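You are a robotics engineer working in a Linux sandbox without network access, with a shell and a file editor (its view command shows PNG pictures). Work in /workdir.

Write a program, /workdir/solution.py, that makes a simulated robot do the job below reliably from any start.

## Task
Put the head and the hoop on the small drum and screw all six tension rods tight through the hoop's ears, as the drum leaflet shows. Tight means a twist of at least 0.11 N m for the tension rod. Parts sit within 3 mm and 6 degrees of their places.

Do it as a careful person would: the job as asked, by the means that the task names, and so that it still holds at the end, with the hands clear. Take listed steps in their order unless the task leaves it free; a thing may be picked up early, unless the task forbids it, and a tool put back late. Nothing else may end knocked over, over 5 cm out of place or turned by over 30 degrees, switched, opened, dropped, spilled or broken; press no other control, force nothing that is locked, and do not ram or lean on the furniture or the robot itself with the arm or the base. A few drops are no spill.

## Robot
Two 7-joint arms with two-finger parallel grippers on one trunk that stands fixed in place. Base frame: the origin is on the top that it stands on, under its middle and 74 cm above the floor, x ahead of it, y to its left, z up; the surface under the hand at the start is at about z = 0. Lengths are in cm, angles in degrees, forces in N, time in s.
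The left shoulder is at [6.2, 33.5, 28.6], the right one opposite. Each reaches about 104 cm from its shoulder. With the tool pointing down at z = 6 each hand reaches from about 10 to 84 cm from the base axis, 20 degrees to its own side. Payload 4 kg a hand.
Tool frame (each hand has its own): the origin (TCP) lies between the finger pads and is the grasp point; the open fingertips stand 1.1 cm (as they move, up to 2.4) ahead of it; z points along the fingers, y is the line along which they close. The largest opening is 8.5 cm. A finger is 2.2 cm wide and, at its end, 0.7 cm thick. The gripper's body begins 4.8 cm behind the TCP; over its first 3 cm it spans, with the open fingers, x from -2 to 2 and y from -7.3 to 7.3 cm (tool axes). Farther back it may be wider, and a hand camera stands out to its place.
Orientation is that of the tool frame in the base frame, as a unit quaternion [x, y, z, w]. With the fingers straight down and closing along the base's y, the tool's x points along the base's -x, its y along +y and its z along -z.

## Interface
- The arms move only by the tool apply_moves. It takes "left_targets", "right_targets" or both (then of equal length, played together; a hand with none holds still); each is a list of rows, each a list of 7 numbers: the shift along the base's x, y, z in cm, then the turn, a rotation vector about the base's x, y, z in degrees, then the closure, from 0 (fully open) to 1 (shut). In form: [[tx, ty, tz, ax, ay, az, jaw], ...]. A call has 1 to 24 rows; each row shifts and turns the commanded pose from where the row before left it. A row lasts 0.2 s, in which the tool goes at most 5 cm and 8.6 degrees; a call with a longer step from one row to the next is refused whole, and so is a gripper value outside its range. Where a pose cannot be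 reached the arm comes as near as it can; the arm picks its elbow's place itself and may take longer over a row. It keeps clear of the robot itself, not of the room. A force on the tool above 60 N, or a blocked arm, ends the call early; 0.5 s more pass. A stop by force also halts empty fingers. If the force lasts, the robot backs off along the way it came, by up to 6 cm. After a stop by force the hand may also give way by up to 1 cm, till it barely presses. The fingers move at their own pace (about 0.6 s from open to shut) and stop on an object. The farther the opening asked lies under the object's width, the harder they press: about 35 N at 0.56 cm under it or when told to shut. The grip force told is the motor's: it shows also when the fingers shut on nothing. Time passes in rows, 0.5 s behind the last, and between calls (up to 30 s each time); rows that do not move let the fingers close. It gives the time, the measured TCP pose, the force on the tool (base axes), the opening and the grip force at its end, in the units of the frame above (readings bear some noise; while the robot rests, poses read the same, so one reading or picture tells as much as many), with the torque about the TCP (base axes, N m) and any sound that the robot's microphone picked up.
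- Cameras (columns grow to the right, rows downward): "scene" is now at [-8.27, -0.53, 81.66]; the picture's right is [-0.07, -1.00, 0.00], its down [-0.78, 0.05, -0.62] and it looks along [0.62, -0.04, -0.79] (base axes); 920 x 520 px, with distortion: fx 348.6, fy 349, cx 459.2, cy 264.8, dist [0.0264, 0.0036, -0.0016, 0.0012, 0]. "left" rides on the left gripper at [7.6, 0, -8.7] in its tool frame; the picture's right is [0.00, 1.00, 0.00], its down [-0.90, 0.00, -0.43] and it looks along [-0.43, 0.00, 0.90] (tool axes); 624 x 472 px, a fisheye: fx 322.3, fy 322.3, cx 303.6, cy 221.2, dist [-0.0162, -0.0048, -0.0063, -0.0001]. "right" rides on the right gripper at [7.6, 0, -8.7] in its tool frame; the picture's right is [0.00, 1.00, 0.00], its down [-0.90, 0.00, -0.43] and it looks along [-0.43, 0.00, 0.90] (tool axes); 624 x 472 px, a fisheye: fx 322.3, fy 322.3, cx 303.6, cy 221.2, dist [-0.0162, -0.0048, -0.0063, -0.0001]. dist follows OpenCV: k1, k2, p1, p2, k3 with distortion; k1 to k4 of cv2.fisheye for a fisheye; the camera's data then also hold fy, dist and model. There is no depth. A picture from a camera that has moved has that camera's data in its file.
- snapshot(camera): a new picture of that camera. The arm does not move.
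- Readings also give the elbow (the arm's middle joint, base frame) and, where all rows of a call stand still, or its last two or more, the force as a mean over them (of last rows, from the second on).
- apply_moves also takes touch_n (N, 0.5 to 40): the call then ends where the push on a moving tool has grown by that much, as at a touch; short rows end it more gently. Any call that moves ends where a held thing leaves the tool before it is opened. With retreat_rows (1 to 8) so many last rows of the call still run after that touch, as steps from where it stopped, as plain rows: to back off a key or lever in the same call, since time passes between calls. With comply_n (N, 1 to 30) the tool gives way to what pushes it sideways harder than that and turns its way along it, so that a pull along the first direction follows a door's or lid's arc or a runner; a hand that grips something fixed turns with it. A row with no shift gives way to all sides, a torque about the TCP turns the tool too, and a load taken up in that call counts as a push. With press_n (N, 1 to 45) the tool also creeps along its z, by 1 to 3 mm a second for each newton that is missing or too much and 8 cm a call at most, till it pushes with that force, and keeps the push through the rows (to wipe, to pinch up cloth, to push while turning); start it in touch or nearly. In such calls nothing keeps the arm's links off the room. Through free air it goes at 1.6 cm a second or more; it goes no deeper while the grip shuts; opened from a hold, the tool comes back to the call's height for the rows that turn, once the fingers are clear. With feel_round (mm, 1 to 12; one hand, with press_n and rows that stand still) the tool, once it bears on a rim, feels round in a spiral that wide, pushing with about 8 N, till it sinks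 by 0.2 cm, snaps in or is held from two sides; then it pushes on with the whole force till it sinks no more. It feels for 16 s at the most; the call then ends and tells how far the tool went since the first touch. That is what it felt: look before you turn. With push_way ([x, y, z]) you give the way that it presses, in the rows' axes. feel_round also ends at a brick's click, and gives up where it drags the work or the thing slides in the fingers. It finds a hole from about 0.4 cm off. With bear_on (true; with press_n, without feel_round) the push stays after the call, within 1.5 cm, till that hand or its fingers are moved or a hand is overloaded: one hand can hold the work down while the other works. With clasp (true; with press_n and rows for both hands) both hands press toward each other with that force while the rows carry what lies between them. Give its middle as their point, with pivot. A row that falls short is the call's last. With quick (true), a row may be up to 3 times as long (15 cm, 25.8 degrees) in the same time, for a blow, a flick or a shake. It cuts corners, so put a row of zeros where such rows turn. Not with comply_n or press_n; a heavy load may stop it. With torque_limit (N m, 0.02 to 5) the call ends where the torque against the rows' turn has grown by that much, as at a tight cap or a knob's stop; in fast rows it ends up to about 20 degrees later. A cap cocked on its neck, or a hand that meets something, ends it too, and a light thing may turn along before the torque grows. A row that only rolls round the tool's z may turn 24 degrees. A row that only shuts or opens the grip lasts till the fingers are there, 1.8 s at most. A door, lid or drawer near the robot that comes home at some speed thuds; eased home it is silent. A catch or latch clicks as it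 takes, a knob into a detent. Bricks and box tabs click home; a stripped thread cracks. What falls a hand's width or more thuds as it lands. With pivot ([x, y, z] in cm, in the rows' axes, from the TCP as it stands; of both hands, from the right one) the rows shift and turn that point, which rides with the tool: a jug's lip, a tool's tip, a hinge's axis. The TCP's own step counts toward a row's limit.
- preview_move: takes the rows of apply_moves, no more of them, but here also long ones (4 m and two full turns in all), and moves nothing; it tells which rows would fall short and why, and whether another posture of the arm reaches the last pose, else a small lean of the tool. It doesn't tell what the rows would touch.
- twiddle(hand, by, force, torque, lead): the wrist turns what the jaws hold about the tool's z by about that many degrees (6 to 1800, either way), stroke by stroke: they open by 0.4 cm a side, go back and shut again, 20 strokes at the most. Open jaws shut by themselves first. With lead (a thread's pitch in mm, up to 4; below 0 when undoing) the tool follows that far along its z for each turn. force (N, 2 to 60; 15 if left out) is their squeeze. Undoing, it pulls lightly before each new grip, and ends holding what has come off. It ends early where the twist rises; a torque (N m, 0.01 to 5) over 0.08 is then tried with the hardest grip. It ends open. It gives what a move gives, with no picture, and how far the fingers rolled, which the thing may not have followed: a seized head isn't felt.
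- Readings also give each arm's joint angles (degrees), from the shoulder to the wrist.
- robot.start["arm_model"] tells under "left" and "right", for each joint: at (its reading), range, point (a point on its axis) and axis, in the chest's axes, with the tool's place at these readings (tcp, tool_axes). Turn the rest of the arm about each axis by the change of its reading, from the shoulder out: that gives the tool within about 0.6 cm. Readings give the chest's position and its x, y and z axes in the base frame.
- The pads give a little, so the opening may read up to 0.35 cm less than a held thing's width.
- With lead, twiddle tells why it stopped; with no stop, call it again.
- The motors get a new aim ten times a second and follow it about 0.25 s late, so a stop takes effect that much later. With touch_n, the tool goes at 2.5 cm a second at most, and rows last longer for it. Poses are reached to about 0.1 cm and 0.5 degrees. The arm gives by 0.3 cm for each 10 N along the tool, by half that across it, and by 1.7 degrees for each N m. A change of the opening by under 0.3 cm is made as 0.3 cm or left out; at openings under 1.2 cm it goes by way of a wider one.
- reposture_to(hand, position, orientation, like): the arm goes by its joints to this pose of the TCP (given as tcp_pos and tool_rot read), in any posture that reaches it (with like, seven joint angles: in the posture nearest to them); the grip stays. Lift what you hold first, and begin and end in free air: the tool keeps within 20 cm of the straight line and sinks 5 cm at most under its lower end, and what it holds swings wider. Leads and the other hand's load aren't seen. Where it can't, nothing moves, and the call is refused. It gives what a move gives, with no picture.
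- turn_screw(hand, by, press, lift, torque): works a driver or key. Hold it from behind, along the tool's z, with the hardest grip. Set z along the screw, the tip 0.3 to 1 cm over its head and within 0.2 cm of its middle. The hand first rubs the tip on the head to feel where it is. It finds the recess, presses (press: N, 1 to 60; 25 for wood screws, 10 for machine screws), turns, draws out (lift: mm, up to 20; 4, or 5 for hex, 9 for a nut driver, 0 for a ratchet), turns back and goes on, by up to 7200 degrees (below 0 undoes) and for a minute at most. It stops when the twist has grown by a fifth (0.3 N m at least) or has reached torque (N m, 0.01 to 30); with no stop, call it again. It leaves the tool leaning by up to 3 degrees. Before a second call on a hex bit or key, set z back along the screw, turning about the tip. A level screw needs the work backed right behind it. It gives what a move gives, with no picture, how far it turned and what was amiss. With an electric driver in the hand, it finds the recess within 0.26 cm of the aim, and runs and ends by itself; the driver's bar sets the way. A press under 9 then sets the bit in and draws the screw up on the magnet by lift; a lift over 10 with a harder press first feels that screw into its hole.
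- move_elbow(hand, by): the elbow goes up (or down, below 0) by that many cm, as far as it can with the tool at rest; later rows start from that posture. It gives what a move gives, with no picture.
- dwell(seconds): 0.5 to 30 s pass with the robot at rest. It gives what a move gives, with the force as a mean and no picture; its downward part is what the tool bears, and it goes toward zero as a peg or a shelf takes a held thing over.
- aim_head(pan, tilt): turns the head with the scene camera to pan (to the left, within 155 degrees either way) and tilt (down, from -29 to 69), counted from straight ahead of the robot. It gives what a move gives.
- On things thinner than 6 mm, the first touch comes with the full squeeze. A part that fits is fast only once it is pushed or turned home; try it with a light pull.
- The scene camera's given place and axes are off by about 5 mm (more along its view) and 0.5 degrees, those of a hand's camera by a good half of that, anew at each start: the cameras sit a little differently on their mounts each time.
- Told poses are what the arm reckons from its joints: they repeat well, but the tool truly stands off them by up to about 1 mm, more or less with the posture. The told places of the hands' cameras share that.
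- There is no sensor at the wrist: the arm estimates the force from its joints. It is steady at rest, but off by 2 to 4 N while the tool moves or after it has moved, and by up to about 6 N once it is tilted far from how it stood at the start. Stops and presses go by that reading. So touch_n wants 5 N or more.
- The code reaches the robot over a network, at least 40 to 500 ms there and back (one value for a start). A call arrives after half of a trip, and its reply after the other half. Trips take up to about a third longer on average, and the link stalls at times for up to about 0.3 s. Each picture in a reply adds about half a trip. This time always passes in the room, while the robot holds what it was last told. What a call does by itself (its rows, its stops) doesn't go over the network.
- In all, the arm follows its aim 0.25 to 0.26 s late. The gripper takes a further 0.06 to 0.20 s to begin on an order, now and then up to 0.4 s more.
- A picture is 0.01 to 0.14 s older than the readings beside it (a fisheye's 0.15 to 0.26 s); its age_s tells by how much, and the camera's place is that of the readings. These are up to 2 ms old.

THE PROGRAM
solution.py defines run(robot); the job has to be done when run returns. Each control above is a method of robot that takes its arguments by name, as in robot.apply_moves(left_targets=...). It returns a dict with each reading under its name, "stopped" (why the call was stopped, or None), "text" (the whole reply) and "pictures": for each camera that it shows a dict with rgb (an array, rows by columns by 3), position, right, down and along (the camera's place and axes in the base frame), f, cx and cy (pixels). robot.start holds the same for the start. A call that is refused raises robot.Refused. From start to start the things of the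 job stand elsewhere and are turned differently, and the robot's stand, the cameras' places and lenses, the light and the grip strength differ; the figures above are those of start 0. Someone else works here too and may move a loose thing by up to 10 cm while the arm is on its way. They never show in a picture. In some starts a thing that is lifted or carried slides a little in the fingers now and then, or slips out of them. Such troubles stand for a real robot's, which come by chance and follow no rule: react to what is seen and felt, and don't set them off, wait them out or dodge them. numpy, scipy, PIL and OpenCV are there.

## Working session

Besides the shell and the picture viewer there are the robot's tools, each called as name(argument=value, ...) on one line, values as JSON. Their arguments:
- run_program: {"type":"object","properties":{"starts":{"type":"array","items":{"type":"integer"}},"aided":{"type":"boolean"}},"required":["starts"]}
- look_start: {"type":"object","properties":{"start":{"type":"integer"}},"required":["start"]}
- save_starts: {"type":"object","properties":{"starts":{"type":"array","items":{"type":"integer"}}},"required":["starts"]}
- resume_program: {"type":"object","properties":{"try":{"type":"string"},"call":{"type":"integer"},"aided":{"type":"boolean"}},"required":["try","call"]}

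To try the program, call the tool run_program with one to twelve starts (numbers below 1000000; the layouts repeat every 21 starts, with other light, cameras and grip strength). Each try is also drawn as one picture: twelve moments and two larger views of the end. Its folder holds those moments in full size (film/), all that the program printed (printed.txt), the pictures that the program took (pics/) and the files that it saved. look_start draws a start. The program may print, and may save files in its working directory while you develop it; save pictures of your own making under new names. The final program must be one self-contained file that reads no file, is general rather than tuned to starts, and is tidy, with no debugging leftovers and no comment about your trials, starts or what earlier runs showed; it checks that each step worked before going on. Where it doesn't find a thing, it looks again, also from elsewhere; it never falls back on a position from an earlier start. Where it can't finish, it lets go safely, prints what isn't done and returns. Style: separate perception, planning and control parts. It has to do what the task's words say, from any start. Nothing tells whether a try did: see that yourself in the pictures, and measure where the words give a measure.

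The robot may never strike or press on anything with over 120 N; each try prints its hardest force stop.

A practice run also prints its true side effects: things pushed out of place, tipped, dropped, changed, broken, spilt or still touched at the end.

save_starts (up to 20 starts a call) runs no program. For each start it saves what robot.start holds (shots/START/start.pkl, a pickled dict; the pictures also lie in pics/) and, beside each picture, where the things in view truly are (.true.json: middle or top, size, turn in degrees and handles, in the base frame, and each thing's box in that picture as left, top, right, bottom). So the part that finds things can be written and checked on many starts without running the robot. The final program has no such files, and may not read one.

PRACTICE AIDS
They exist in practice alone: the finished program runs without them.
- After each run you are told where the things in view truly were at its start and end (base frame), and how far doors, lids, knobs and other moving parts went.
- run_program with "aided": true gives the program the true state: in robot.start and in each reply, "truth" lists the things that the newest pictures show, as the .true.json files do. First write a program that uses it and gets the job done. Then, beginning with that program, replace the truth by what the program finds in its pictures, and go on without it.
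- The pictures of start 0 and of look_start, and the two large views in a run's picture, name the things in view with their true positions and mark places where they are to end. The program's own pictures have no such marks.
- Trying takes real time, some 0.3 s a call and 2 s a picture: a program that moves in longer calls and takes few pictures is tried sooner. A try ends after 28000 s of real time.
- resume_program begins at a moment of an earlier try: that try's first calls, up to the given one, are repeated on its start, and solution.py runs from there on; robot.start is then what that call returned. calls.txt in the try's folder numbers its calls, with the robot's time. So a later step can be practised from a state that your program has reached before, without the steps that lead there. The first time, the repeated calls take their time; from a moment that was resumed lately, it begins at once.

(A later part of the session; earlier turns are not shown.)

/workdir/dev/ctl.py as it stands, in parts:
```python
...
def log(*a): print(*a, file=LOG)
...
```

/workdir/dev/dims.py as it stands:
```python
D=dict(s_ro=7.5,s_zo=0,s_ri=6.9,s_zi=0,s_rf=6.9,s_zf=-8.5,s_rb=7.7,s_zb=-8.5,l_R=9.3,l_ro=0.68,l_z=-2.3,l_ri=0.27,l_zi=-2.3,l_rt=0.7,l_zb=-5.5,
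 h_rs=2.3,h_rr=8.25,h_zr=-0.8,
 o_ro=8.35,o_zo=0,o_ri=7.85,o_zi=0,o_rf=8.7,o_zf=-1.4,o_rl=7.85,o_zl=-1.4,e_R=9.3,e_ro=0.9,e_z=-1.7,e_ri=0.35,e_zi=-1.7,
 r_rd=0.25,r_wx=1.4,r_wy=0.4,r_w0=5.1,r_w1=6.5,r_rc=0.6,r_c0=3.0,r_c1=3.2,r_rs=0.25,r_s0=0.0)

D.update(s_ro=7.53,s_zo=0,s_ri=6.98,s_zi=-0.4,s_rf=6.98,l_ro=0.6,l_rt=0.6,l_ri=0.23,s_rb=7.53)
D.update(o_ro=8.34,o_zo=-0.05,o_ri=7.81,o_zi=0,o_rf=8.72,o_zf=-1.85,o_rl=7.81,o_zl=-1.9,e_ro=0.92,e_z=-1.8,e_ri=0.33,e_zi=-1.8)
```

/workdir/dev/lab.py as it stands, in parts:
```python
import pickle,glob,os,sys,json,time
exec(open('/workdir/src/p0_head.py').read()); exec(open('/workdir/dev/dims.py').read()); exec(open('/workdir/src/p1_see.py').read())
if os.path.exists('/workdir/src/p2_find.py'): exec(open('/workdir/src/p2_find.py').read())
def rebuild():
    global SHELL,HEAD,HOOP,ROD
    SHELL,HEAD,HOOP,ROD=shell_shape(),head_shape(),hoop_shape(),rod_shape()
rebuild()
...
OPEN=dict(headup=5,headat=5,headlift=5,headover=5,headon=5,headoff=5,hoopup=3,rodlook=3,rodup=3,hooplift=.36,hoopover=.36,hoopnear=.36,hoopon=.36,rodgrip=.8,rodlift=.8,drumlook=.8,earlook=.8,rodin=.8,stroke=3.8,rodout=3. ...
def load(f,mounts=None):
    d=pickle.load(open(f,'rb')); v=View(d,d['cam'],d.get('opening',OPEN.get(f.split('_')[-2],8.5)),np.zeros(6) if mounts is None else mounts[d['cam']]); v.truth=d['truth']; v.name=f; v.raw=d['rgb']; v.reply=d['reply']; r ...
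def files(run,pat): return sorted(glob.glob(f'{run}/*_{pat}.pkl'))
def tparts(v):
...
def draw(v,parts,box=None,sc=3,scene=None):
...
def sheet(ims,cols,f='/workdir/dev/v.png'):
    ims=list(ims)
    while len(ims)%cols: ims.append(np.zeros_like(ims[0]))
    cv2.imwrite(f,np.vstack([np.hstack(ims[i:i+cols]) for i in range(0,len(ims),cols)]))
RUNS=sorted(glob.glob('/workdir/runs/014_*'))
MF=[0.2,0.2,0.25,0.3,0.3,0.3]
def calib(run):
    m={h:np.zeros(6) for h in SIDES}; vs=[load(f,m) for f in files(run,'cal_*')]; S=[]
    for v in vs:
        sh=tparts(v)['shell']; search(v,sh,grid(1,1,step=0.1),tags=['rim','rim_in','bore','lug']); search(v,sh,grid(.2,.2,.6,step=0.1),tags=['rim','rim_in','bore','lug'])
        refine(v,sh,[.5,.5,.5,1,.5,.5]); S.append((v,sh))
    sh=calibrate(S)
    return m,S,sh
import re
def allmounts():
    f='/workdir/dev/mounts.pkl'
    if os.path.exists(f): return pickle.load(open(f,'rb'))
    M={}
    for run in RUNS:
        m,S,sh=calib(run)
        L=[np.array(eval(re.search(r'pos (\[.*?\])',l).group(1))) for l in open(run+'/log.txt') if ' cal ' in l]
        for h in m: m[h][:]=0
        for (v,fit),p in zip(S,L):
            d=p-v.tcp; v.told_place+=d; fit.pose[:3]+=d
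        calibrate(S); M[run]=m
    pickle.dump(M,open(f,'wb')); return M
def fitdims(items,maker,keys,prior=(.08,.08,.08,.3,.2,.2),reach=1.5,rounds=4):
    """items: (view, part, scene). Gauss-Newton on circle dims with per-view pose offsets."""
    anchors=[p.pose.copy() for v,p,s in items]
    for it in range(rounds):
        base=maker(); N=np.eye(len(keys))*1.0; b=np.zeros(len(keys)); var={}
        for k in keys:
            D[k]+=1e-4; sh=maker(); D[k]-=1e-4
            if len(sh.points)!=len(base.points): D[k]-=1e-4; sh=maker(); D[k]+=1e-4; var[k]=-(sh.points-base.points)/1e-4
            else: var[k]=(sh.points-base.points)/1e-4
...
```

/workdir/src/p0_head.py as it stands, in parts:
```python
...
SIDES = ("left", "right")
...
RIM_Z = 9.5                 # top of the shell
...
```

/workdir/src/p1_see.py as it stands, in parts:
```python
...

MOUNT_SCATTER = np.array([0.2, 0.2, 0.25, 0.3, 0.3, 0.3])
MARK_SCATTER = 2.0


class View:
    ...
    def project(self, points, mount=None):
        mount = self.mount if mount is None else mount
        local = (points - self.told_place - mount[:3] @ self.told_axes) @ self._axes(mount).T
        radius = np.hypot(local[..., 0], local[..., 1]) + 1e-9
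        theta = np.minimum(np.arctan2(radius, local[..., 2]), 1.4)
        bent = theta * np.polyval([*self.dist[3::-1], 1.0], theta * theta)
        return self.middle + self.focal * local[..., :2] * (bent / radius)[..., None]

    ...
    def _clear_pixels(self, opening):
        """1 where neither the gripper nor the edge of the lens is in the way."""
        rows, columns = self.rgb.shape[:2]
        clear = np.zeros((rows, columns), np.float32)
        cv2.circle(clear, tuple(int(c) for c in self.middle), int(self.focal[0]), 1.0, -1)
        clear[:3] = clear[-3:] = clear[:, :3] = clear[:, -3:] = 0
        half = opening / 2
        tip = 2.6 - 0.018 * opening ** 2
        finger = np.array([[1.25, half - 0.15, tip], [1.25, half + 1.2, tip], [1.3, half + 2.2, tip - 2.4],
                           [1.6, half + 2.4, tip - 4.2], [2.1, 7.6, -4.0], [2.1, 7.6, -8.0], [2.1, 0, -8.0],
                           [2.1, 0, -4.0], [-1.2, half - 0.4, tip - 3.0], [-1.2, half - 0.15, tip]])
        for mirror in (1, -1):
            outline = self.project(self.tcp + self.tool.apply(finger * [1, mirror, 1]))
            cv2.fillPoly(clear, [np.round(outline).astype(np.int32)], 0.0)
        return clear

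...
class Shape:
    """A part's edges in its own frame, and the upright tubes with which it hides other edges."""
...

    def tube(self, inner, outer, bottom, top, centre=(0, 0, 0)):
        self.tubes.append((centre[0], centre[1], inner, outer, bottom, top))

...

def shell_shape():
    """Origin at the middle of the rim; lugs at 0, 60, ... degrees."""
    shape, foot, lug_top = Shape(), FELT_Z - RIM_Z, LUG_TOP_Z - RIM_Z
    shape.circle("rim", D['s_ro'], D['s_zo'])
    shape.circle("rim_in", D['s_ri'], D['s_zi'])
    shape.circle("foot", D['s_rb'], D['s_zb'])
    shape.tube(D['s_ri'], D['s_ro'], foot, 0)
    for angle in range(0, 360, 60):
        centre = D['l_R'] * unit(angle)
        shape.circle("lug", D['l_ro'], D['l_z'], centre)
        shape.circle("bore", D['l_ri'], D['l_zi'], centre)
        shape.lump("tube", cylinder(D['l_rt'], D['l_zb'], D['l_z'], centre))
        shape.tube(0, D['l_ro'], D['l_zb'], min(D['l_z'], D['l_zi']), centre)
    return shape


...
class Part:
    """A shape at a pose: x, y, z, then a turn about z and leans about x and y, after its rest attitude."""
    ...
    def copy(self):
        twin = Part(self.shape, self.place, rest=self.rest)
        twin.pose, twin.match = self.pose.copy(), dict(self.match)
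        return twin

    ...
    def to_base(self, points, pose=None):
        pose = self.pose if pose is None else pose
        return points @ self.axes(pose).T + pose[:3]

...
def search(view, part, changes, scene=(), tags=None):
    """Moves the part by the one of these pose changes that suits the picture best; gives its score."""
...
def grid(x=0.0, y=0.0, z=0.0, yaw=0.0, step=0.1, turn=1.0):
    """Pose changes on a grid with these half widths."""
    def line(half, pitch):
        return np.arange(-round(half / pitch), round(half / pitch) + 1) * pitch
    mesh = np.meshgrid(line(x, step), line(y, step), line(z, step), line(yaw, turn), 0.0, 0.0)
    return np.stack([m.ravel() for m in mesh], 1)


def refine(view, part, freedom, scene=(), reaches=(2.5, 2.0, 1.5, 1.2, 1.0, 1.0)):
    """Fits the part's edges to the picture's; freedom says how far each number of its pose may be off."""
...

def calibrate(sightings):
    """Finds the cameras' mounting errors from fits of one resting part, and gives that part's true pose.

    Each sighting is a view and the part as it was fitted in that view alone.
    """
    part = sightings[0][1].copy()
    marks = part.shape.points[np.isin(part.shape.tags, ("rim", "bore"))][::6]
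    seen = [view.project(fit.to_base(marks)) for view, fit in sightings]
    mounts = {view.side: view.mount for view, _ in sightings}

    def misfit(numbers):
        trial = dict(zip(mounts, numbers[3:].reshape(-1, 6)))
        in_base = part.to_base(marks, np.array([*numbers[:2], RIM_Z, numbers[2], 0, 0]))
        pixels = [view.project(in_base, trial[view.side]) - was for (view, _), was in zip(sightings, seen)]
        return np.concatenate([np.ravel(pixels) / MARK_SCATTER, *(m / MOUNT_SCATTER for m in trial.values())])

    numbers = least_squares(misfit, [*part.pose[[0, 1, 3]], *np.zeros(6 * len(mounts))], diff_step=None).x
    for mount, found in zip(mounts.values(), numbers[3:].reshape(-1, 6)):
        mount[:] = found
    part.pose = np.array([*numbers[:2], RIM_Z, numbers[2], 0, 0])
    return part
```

View /workdir/dev/v.png

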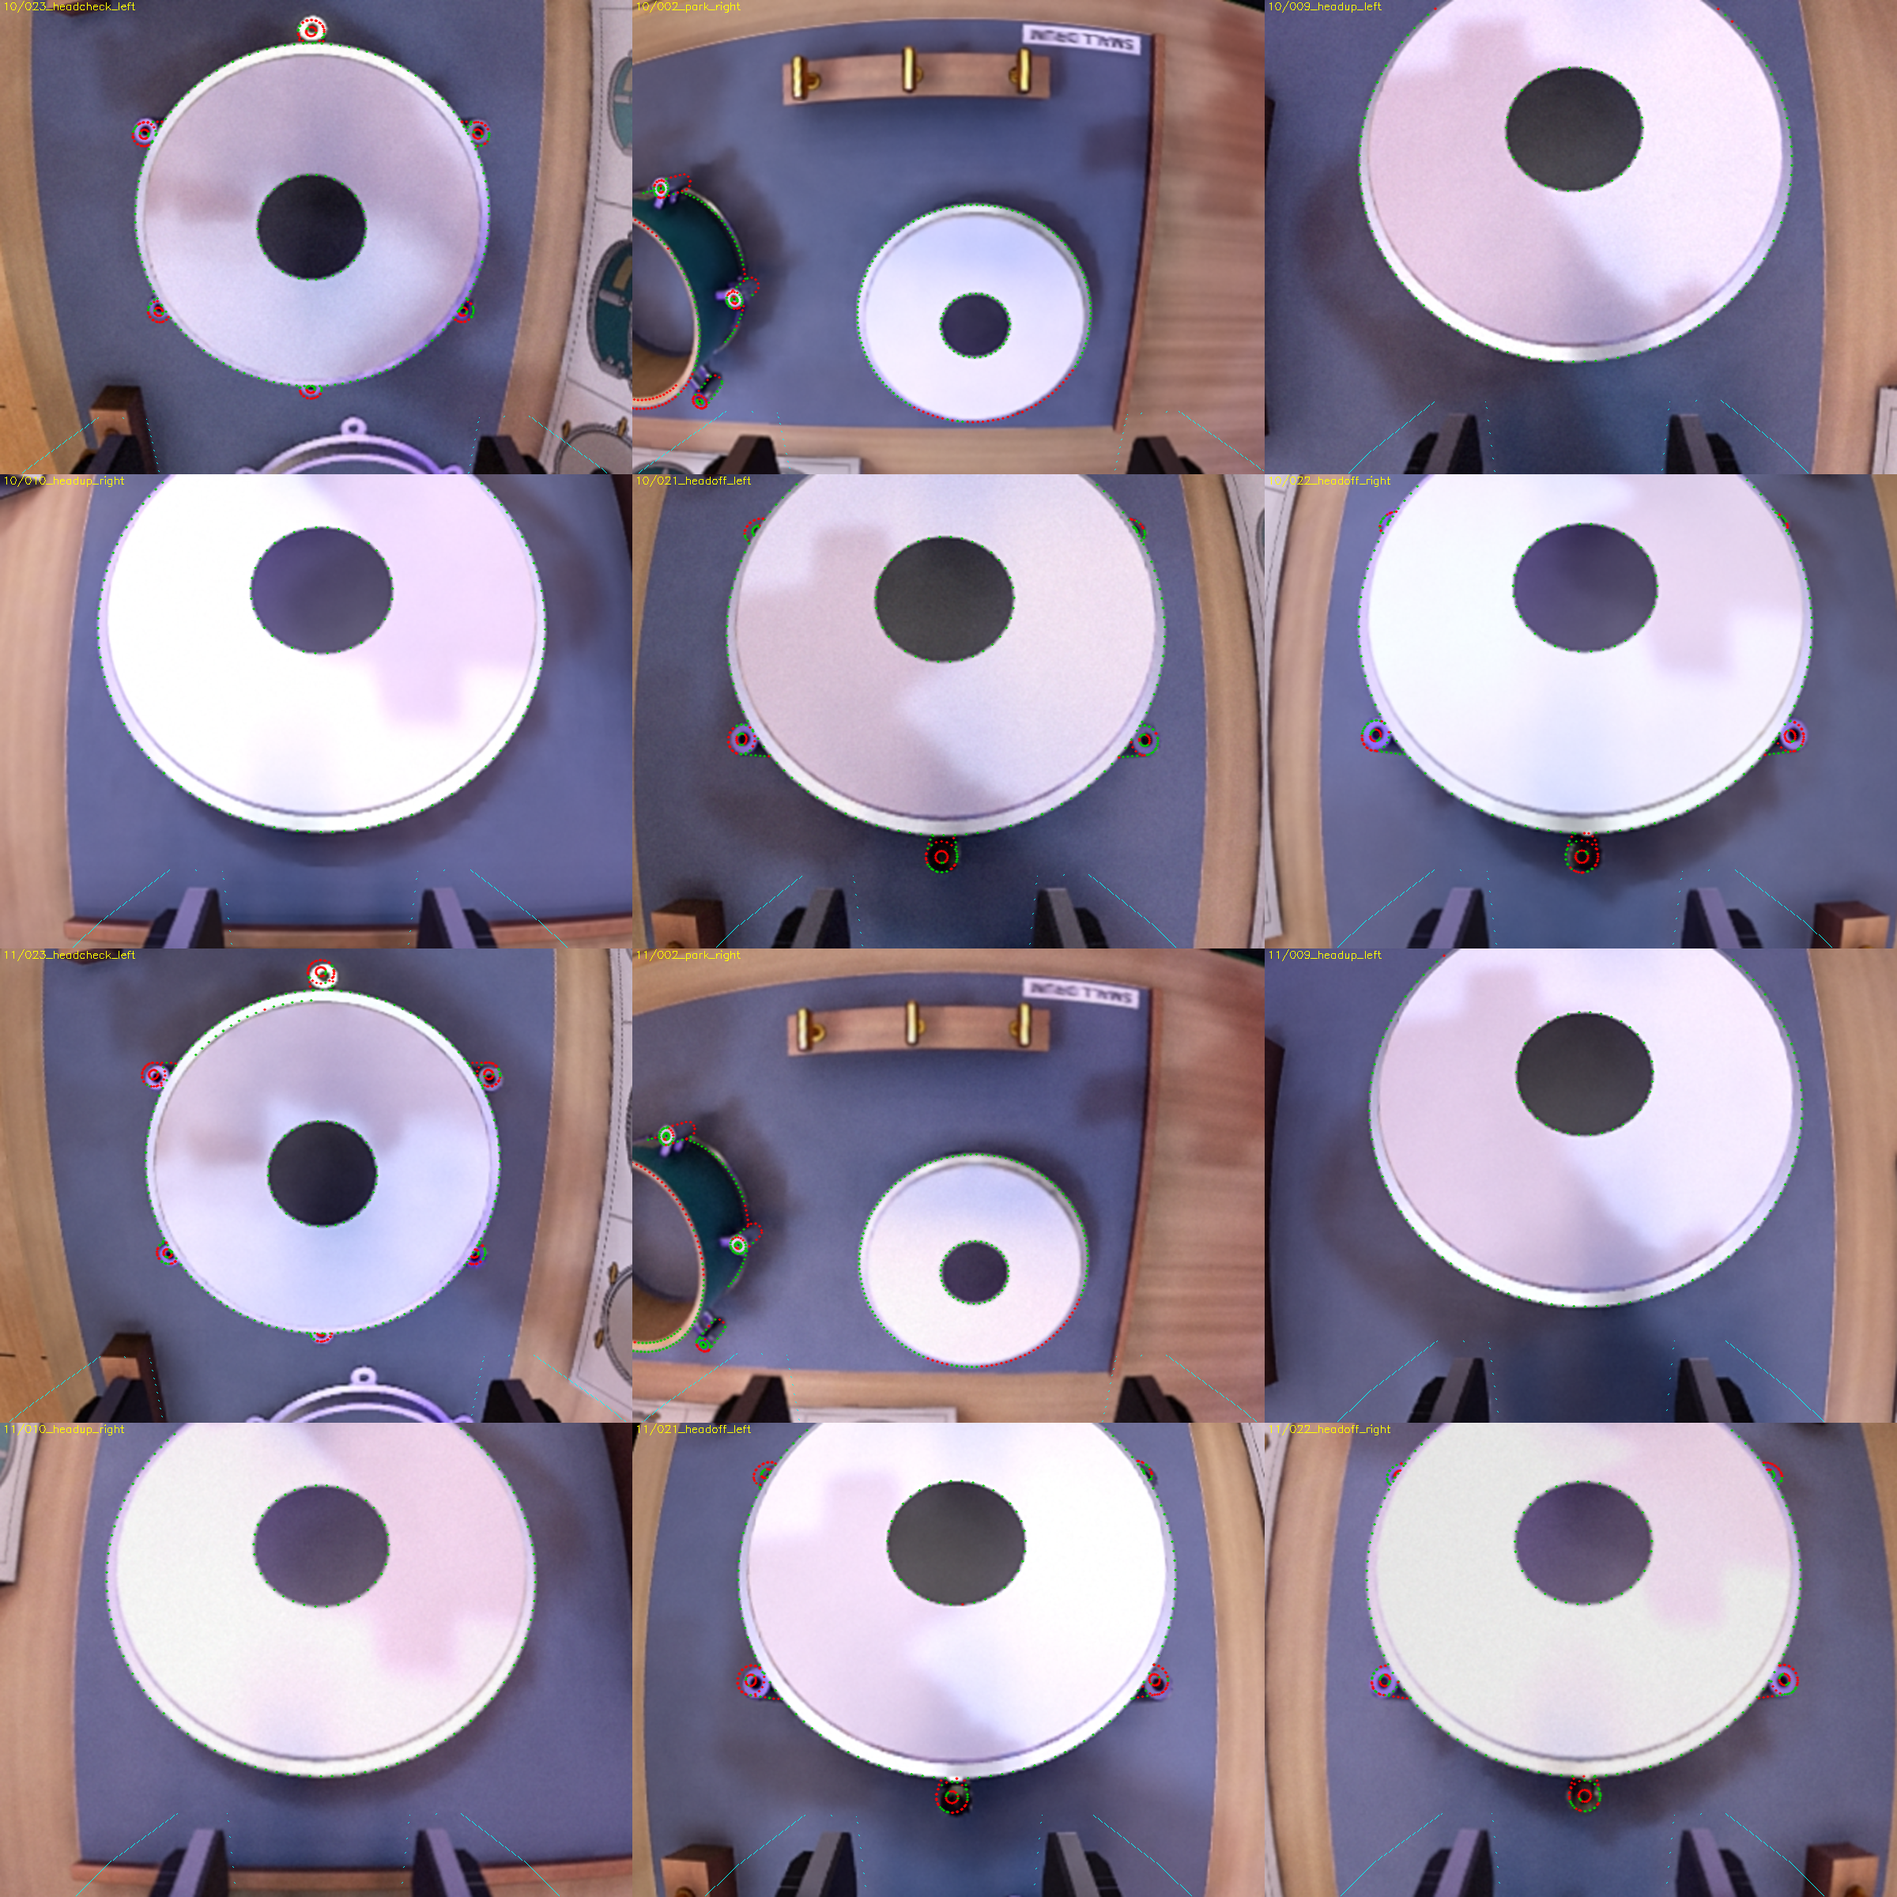

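```bash
cd /workdir; cat >> dev/dims.py <<'E'
D.update(h_rs=2.38,h_rr=8.26,h_zr=-0.7)
E
cat > dev/t4.py <<'E'
exec(open('/workdir/dev/lab.py').read())
M=allmounts(); ims=[]
run=RUNS[int(sys.argv[1])]; k=int(sys.argv[2])
for tag in ('rodlook','rodup','rodgrip','rodlift','drumlook','earlook','rodin','stroke','rodout'):
    f=files(run,tag+'_*')[k]; v=load(f,M[run]); T=tparts(v)
    parts=T['rods']+[T[n] for n in ('hoop','shell','head') if n in T]
    ims.append(draw(v,parts,(204,100,404,300) if tag not in('drumlook',) else (204,100,404,300),3))
sheet(ims,3)
E
python3 dev/t4.py 0 0
```

```text
(no output)
```

View /workdir/dev/v.png

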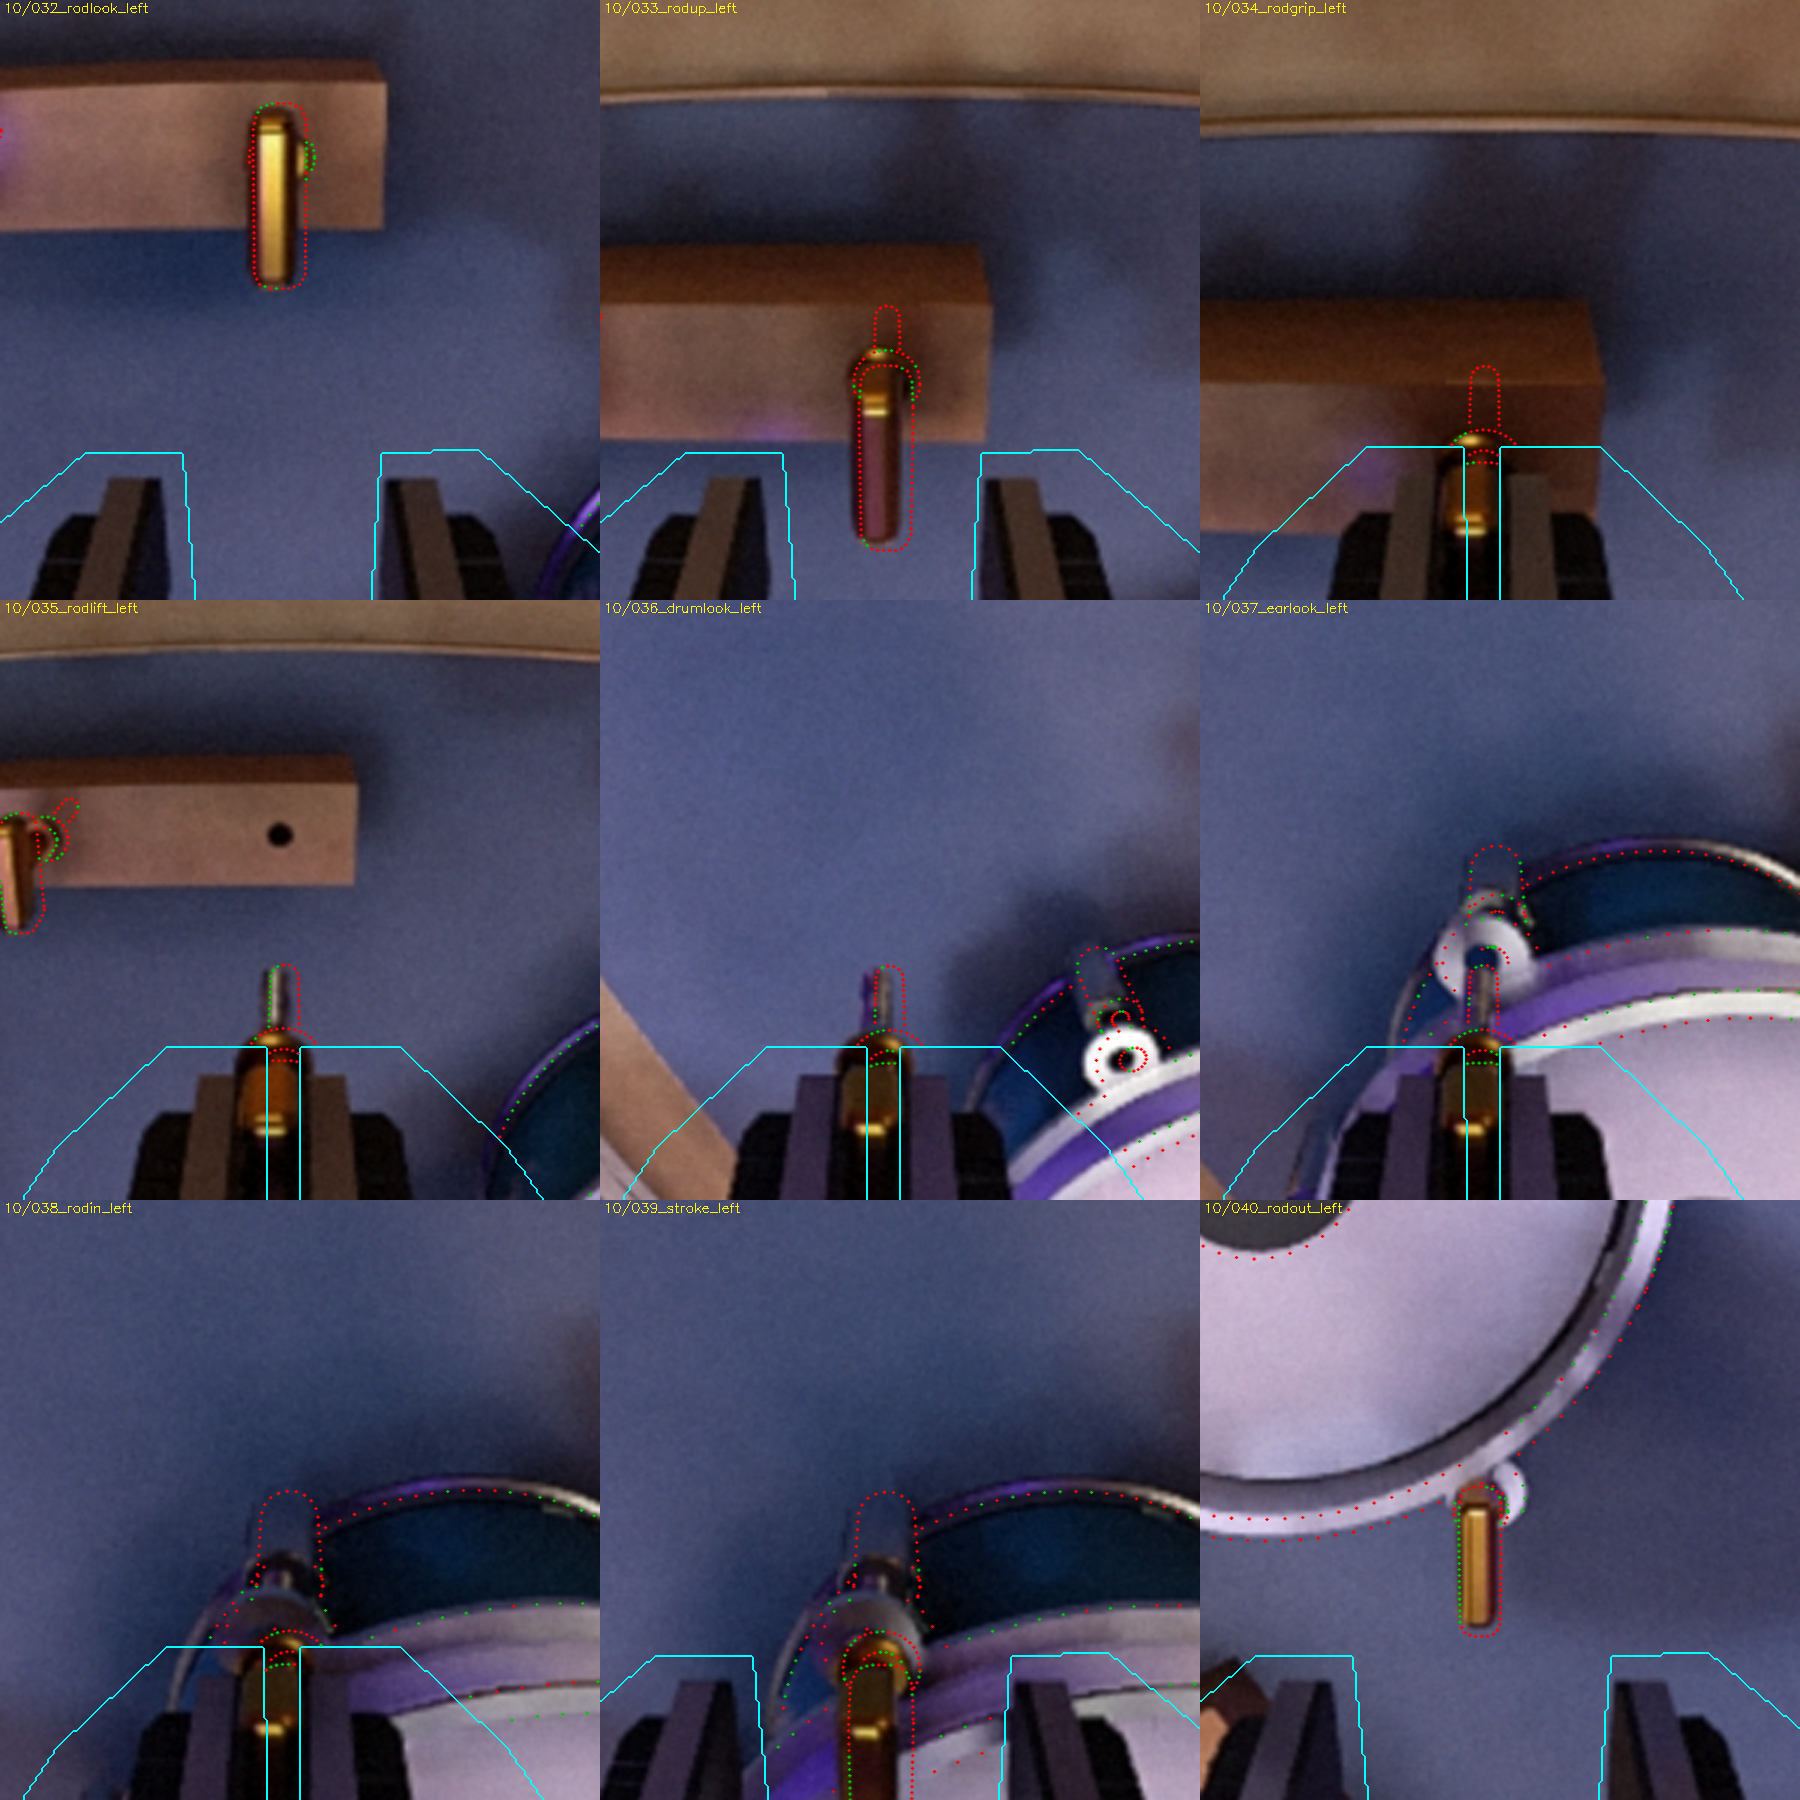

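```bash
cd /workdir; cat > dev/t5.py <<'E'
exec(open('/workdir/dev/lab.py').read())
ims=[]
for run in RUNS[:3]:
  for f in files(run,'cal_*')[::2]:
    v=load(f); a=v.raw[245:345,130:230,::-1]; b=v.raw[245:345,377:477,::-1]
    im=cv2.resize(np.hstack([a,b]),None,fx=3,fy=3,interpolation=cv2.INTER_CUBIC); ims.append(np.clip((im/255.)**0.7*255,0,255).astype(np.uint8))
sheet(ims,3)
E
python3 dev/t5.py
```

```text
(no output)
```

View /workdir/dev/v.png

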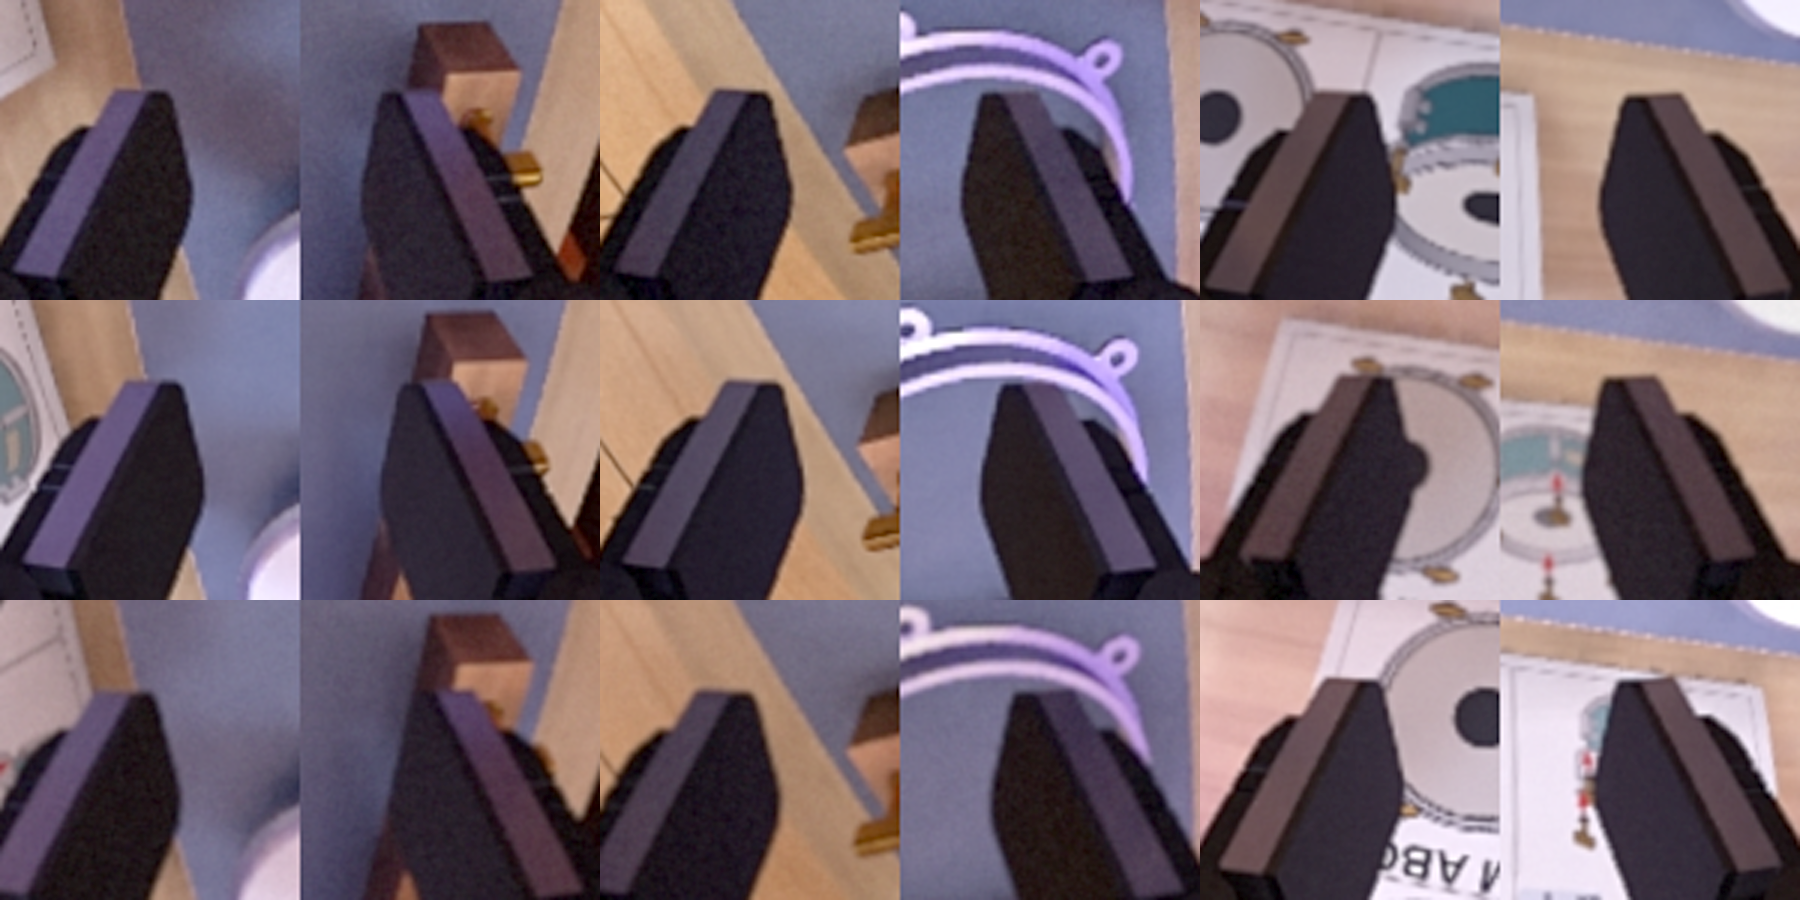

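```bash
cd /workdir; python3 - <<'E'
s=open('src/p1_see.py').read()
s=s.replace('''        half = opening / 2
        tip = 2.6 - 0.018 * opening ** 2
        finger = np.array([[1.25, half - 0.15, tip], [1.25, half + 1.2, tip], [1.3, half + 2.2, tip - 2.4],
                           [1.6, half + 2.4, tip - 4.2], [2.1, 7.6, -4.0], [2.1, 7.6, -8.0], [2.1, 0, -8.0],
                           [2.1, 0, -4.0], [-1.2, half - 0.4, tip - 3.0], [-1.2, half - 0.15, tip]])
''','''        if opening is None:
            return clear
        half, tip = opening / 2, fingertip(opening) + 0.1
        finger = np.array([[1.2, half - 0.08, tip], [1.2, half + 0.85, tip], [1.3, half + 1.6, tip - 1.2],
                           [1.6, half + 2.4, tip - 4.2], [2.1, 7.6, -4.0], [2.1, 7.6, -8.0], [2.1, 0, -8.0],
                           [2.1, 0, -4.0], [-1.2, half - 0.1, tip - 3.7], [-1.2, half - 0.08, tip]])
''')
s=s.replace('''    def tube(self, inner''','''    def line(self, tag, start, end):
        span = np.subtract(end, start)
        shares = np.linspace(0.1, 0.9, int(max(8, 6 * np.linalg.norm(span))))
        self.points = np.vstack([self.points, start + shares[:, None] * span])
        self.tangents = np.vstack([self.tangents, [span] * len(shares)])
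        self.tags = np.append(self.tags, [tag] * len(shares))

    def tube(self, inner''')
s=s.replace('''def shell_shape():''','''def finger_shape():
    """The pads of the fully open fingers, in the tool frame."""
    shape, tip = Shape(), D['f_z']
    for sign in (1, -1):
        inner, seam, outer = sign * D['f_yi'], sign * D['f_ys'], sign * D['f_yo']
        shape.line("pad", (D['f_x'], inner, tip), (D['f_x'], outer, tip))
        shape.line("pad", (D['f_x'], inner, tip), (D['f_xb'], inner, tip))
        shape.line("pad", (D['f_xb'], inner, tip), (D['f_xb'], inner, tip - 2.5))
        shape.line("pad", (D['f_x'], outer, tip), (D['f_x'], outer, tip - 3.0))
        shape.line("seam", (D['f_x'], seam, tip), (D['f_x'], seam, tip - 3.0))
    return shape


def shell_shape():''')
i=s.index('def calibrate(')
s=s[:i]+'''def calibrate(shells, fingers):
    """Finds the cameras' mounting errors and gives the shell's true pose.

    Both arguments list pairs of a view and the thing as it was fitted in that view alone.
    """
    mounts = {view.side: view.mount for view, _ in shells}
    marks = SHELL.points[np.isin(SHELL.tags, ("rim", "bore"))][::6]
    shell = shells[0][1].copy()
    far = [(view, view.project(fit.to_base(marks))) for view, fit in shells]
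    pads = FINGERS.points[::3]
    near = [(view, view.tcp + view.tool.apply(pads), view.project(fit.to_base(pads))) for view, fit in fingers]

    def misfit(numbers):
        trial = dict(zip(mounts, numbers[3:].reshape(-1, 6)))
        in_base = shell.to_base(marks, np.array([*numbers[:2], RIM_Z, numbers[2], 0, 0]))
        errors = [(view.project(in_base, trial[view.side]) - seen) / 3.0 for view, seen in far]
        errors += [(view.project(points, trial[view.side]) - seen) / 2.0 for view, points, seen in near]
        return np.concatenate([*map(np.ravel, errors), *(mount / MOUNT_SCATTER for mount in trial.values())])

    numbers = least_squares(misfit, [*shell.pose[[0, 1, 3]], *np.zeros(6 * len(mounts))]).x
    for mount, found in zip(mounts.values(), numbers[3:].reshape(-1, 6)):
        mount[:] = found
    shell.pose = np.array([*numbers[:2], RIM_Z, numbers[2], 0, 0])
    return shell
'''
s=s.replace("MOUNT_SCATTER = np.array([0.2, 0.2, 0.25, 0.3, 0.3, 0.3])\nMARK_SCATTER = 2.0\n","MOUNT_SCATTER = np.array([0.25, 0.25, 0.4, 0.4, 0.4, 0.4])\n")
open('src/p1_see.py','w').write(s)
s=open('src/p0_head.py').read()
s+='''

def fingertip(opening):
    """How far the fingertips stand ahead of the TCP at this opening."""
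    return 2.4 - 0.018 * opening ** 2
'''
open('src/p0_head.py','w').write(s)
s=open('dev/lab.py').read()
s=s.replace("global SHELL,HEAD,HOOP,ROD\n","global SHELL,HEAD,HOOP,ROD,FINGERS\n    FINGERS=finger_shape()\n")
i=s.index('def calib('); j=s.index('def fitdims')
s=s[:i]+'''import re
def calib(run):
    m={h:np.zeros(6) for h in SIDES}; S=[]; F=[]
    L=[np.array(eval(re.search(r'pos (\\[.*?\\])',l).group(1))) for l in open(run+'/log.txt') if ' cal ' in l]
    for f,p in zip(files(run,'cal_*'),L):
        v=load(f,m); v.told_place+=p-v.tcp; v.tcp=p
        sh=tparts(v)['shell']; search(v,sh,grid(1,1,step=0.1),tags=['rim','rim_in','bore','lug']); search(v,sh,grid(.2,.2,.8,step=0.1),tags=['rim','rim_in','bore','lug'])
        refine(v,sh,[.5,.5,.5,1,.5,.5]); S.append((v,sh))
        b=load(f,m,bare=True); fi=Part(FINGERS,b.tcp,rest=b.tool.as_matrix())
        ax=b.told_axes
        g=grid(.9,.9,1.2,step=0.1); g[:,2]=np.round(g[:,2]/.3)*.3; g=np.unique(g.round(3),axis=0); g[:,:3]=g[:,:3]@ax
        fi.score=search(b,fi,g); refine(b,fi,[.3,.3,.3,1,.5,.5]); F.append((b,fi))
    sh=calibrate(S,F)
    return m,S,F,sh
def allmounts():
    f='/workdir/dev/mounts.pkl'
    if os.path.exists(f): return pickle.load(open(f,'rb'))
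    M={run:calib(run)[0] for run in RUNS}
    pickle.dump(M,open(f,'wb')); return M
'''+s[j:]
s=s.replace("def load(f,mounts=None):","def load(f,mounts=None,bare=False):").replace("d.get('opening',OPEN","None if bare else d.get('opening',OPEN")
open('dev/lab.py','w').write(s)
E
cat >> dev/dims.py <<'E'
D.update(f_z=1.1,f_x=1.1,f_xb=-1.1,f_yi=4.26,f_ys=4.37,f_yo=5.0)
E
rm dev/mounts.pkl
cat > dev/t1.py <<'E'
exec(open('/workdir/dev/lab.py').read())
items=[]
for run in RUNS:
    t=time.time()
    m,S,F,sh=calib(run); tr=tparts(S[0][0])['shell']
    res=[];fres=[]
    for v,f in S:
        p=refine(v,sh.copy(),[.5,.5,.5,1,0,0]); res.append((p.pose-sh.pose)[:3])
    for v,f in F:
        p=Part(FINGERS,v.tcp,rest=v.tool.as_matrix()); refine(v,p,[.2,.2,.2,0,0,0]); fres.append(v.tool.inv().apply(p.place-v.tcp)); items.append((v,p,()))
    print(run[-7:],round(time.time()-t,1),m['left'],m['right'],(sh.pose-tr.pose)[[0,1,3]],'res',np.abs(res).max(0),np.abs(fres).max(0),round(min(f.found() for v,f in S),2),round(min(f.found() for v,f in F),2),round(min(f.score for v,f in F),2))
fitdims(items,finger_shape,['f_z','f_x','f_xb','f_yi','f_ys','f_yo'],prior=(.02,.02,.02,.05,.05,.05),rounds=5)
sheet([draw(v,[p],(120,240,490,350),4) for v,p,s in items[:12:3]],1)
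E
python3 dev/t1.py
```

```text
start10 4.2 [ 0.32 -0.42 -0.28  0.39 -0.23  0.12] [ 0.07 -0.26  0.52  0.14 -0.06 -0.13] [ 0.05 -0.03  0.05] res [0.1  0.09 0.18] [0.08 0.03 0.05] 0.93 0.41 0.68
start11 3.8 [ 0.2  -0.34  0.06  0.41  0.08 -0.16] [ 0.01 -0.26 -0.22  0.41 -0.19  0.19] [-0.02  0.04  0.06] res [0.07 0.09 0.34] [0.02 0.03 0.09] 0.91 0.33 0.73
start12 3.7 [ 0.19 -0.1   0.64  0.11 -0.24 -0.1 ] [-0.2  -0.27  0.29  0.46 -0.84  0.36] [0.05 0.01 0.44] res [0.04 0.08 0.17] [0.02 0.01 0.01] 0.91 0.44 0.66
start13 2.5 [ 0.13 -0.18  0.    0.22  0.13 -0.29] [-0.06 -0.31  0.78  0.24  0.27 -0.18] [ 0.07  0.07 -0.28] res [0.07 0.08 0.29] [0.02 0.03 0.08] 0.92 0.44 0.71
start14 2.6 [-0.06 -0.06  0.27  0.02 -0.43 -0.08] [-0.34  0.2  -0.02  0.18 -0.65  0.15] [ 0.01 -0.01  0.29] res [0.09 0.05 0.41] [0.05 0.01 0.15] 0.92 0.4 0.69
start15 3.3 [ 0.07 -0.11  0.93  0.29 -0.1  -0.1 ] [-0.04 -0.32 -0.03  0.19 -0.23  0.05] [-0.    0.03 -0.03] res [0.07 0.09 0.25] [0.08 0.02 0.13] 0.94 0.38 0.66
start17 3.6 [-0.37  0.35  0.61 -0.14  0.08 -0.19] [ 0.16 -0.54  0.38  0.67 -0.35  0.06] [ 0.    0.02 -0.3 ] res [0.06 0.05 0.07] [0.09 0.06 0.07] 0.9 0.44 0.63
_start3 3.2 [ 0.04 -0.31 -0.01  0.42  0.1  -0.39] [ 0.03 -0.07  0.93  0.26  0.5  -0.34] [-0.02  0.11 -0.23] res [0.07 0.06 0.28] [0.01 0.01 0.04] 0.93 0.38 0.73
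_start5 3.3 [-0.19 -0.26  0.31  0.26 -0.37 -0.04] [-0.25 -0.39  0.11  0.21  0.2  -0.09] [0.04 0.04 0.04] res [0.05 0.06 0.3 ] [0.04 0.02 0.08] 0.92 0.37 0.71
_start7 3.1 [ 0.19 -0.21  0.12  0.66 -0.17 -0.06] [-0.23 -0.01 -0.4   0.08  0.3   0.01] [ 0.02 -0.02 -0.26] res [0.05 0.13 0.22] [0.03 0.03 0.06] 0.9 0.4 0.68
_start8 3.0 [ 0.09  0.29  0.03 -0.12  0.09  0.42] [ 0.09 -0.54  0.32  0.21  0.09  0.  ] [-0.    0.03 -0.04] res [0.08 0.12 0.26] [0.02 0.01 0.04] 0.91 0.39 0.64
_start9 3.1 [ 0.12  0.15 -0.03  0.11 -0.06  0.04] [ 0.08  0.06  0.87  0.09 -0.18 -0.01] [ 0.02 -0.02 -0.13] res [0.09 0.1  0.25] [0.05 0.02 0.09] 0.71 0.39 0.76
{'f_z': 1.244, 'f_x': 0.985, 'f_xb': -1.194, 'f_yi': 4.317, 'f_ys': 4.472, 'f_yo': 5.078}
{'f_z': 1.284, 'f_x': 0.956, 'f_xb': -1.221, 'f_yi': 4.334, 'f_ys': 4.497, 'f_yo': 5.097}
  seam 2592 found 0.43 mad 1.38 contrast 27.0
  pad 7776 found 0.54 mad 0.61 contrast 48.0
 pose offsets mean [-0. -0. -0.  0. -0.  0.] std [0.01 0.01 0.   0.   0.   0.  ]
```

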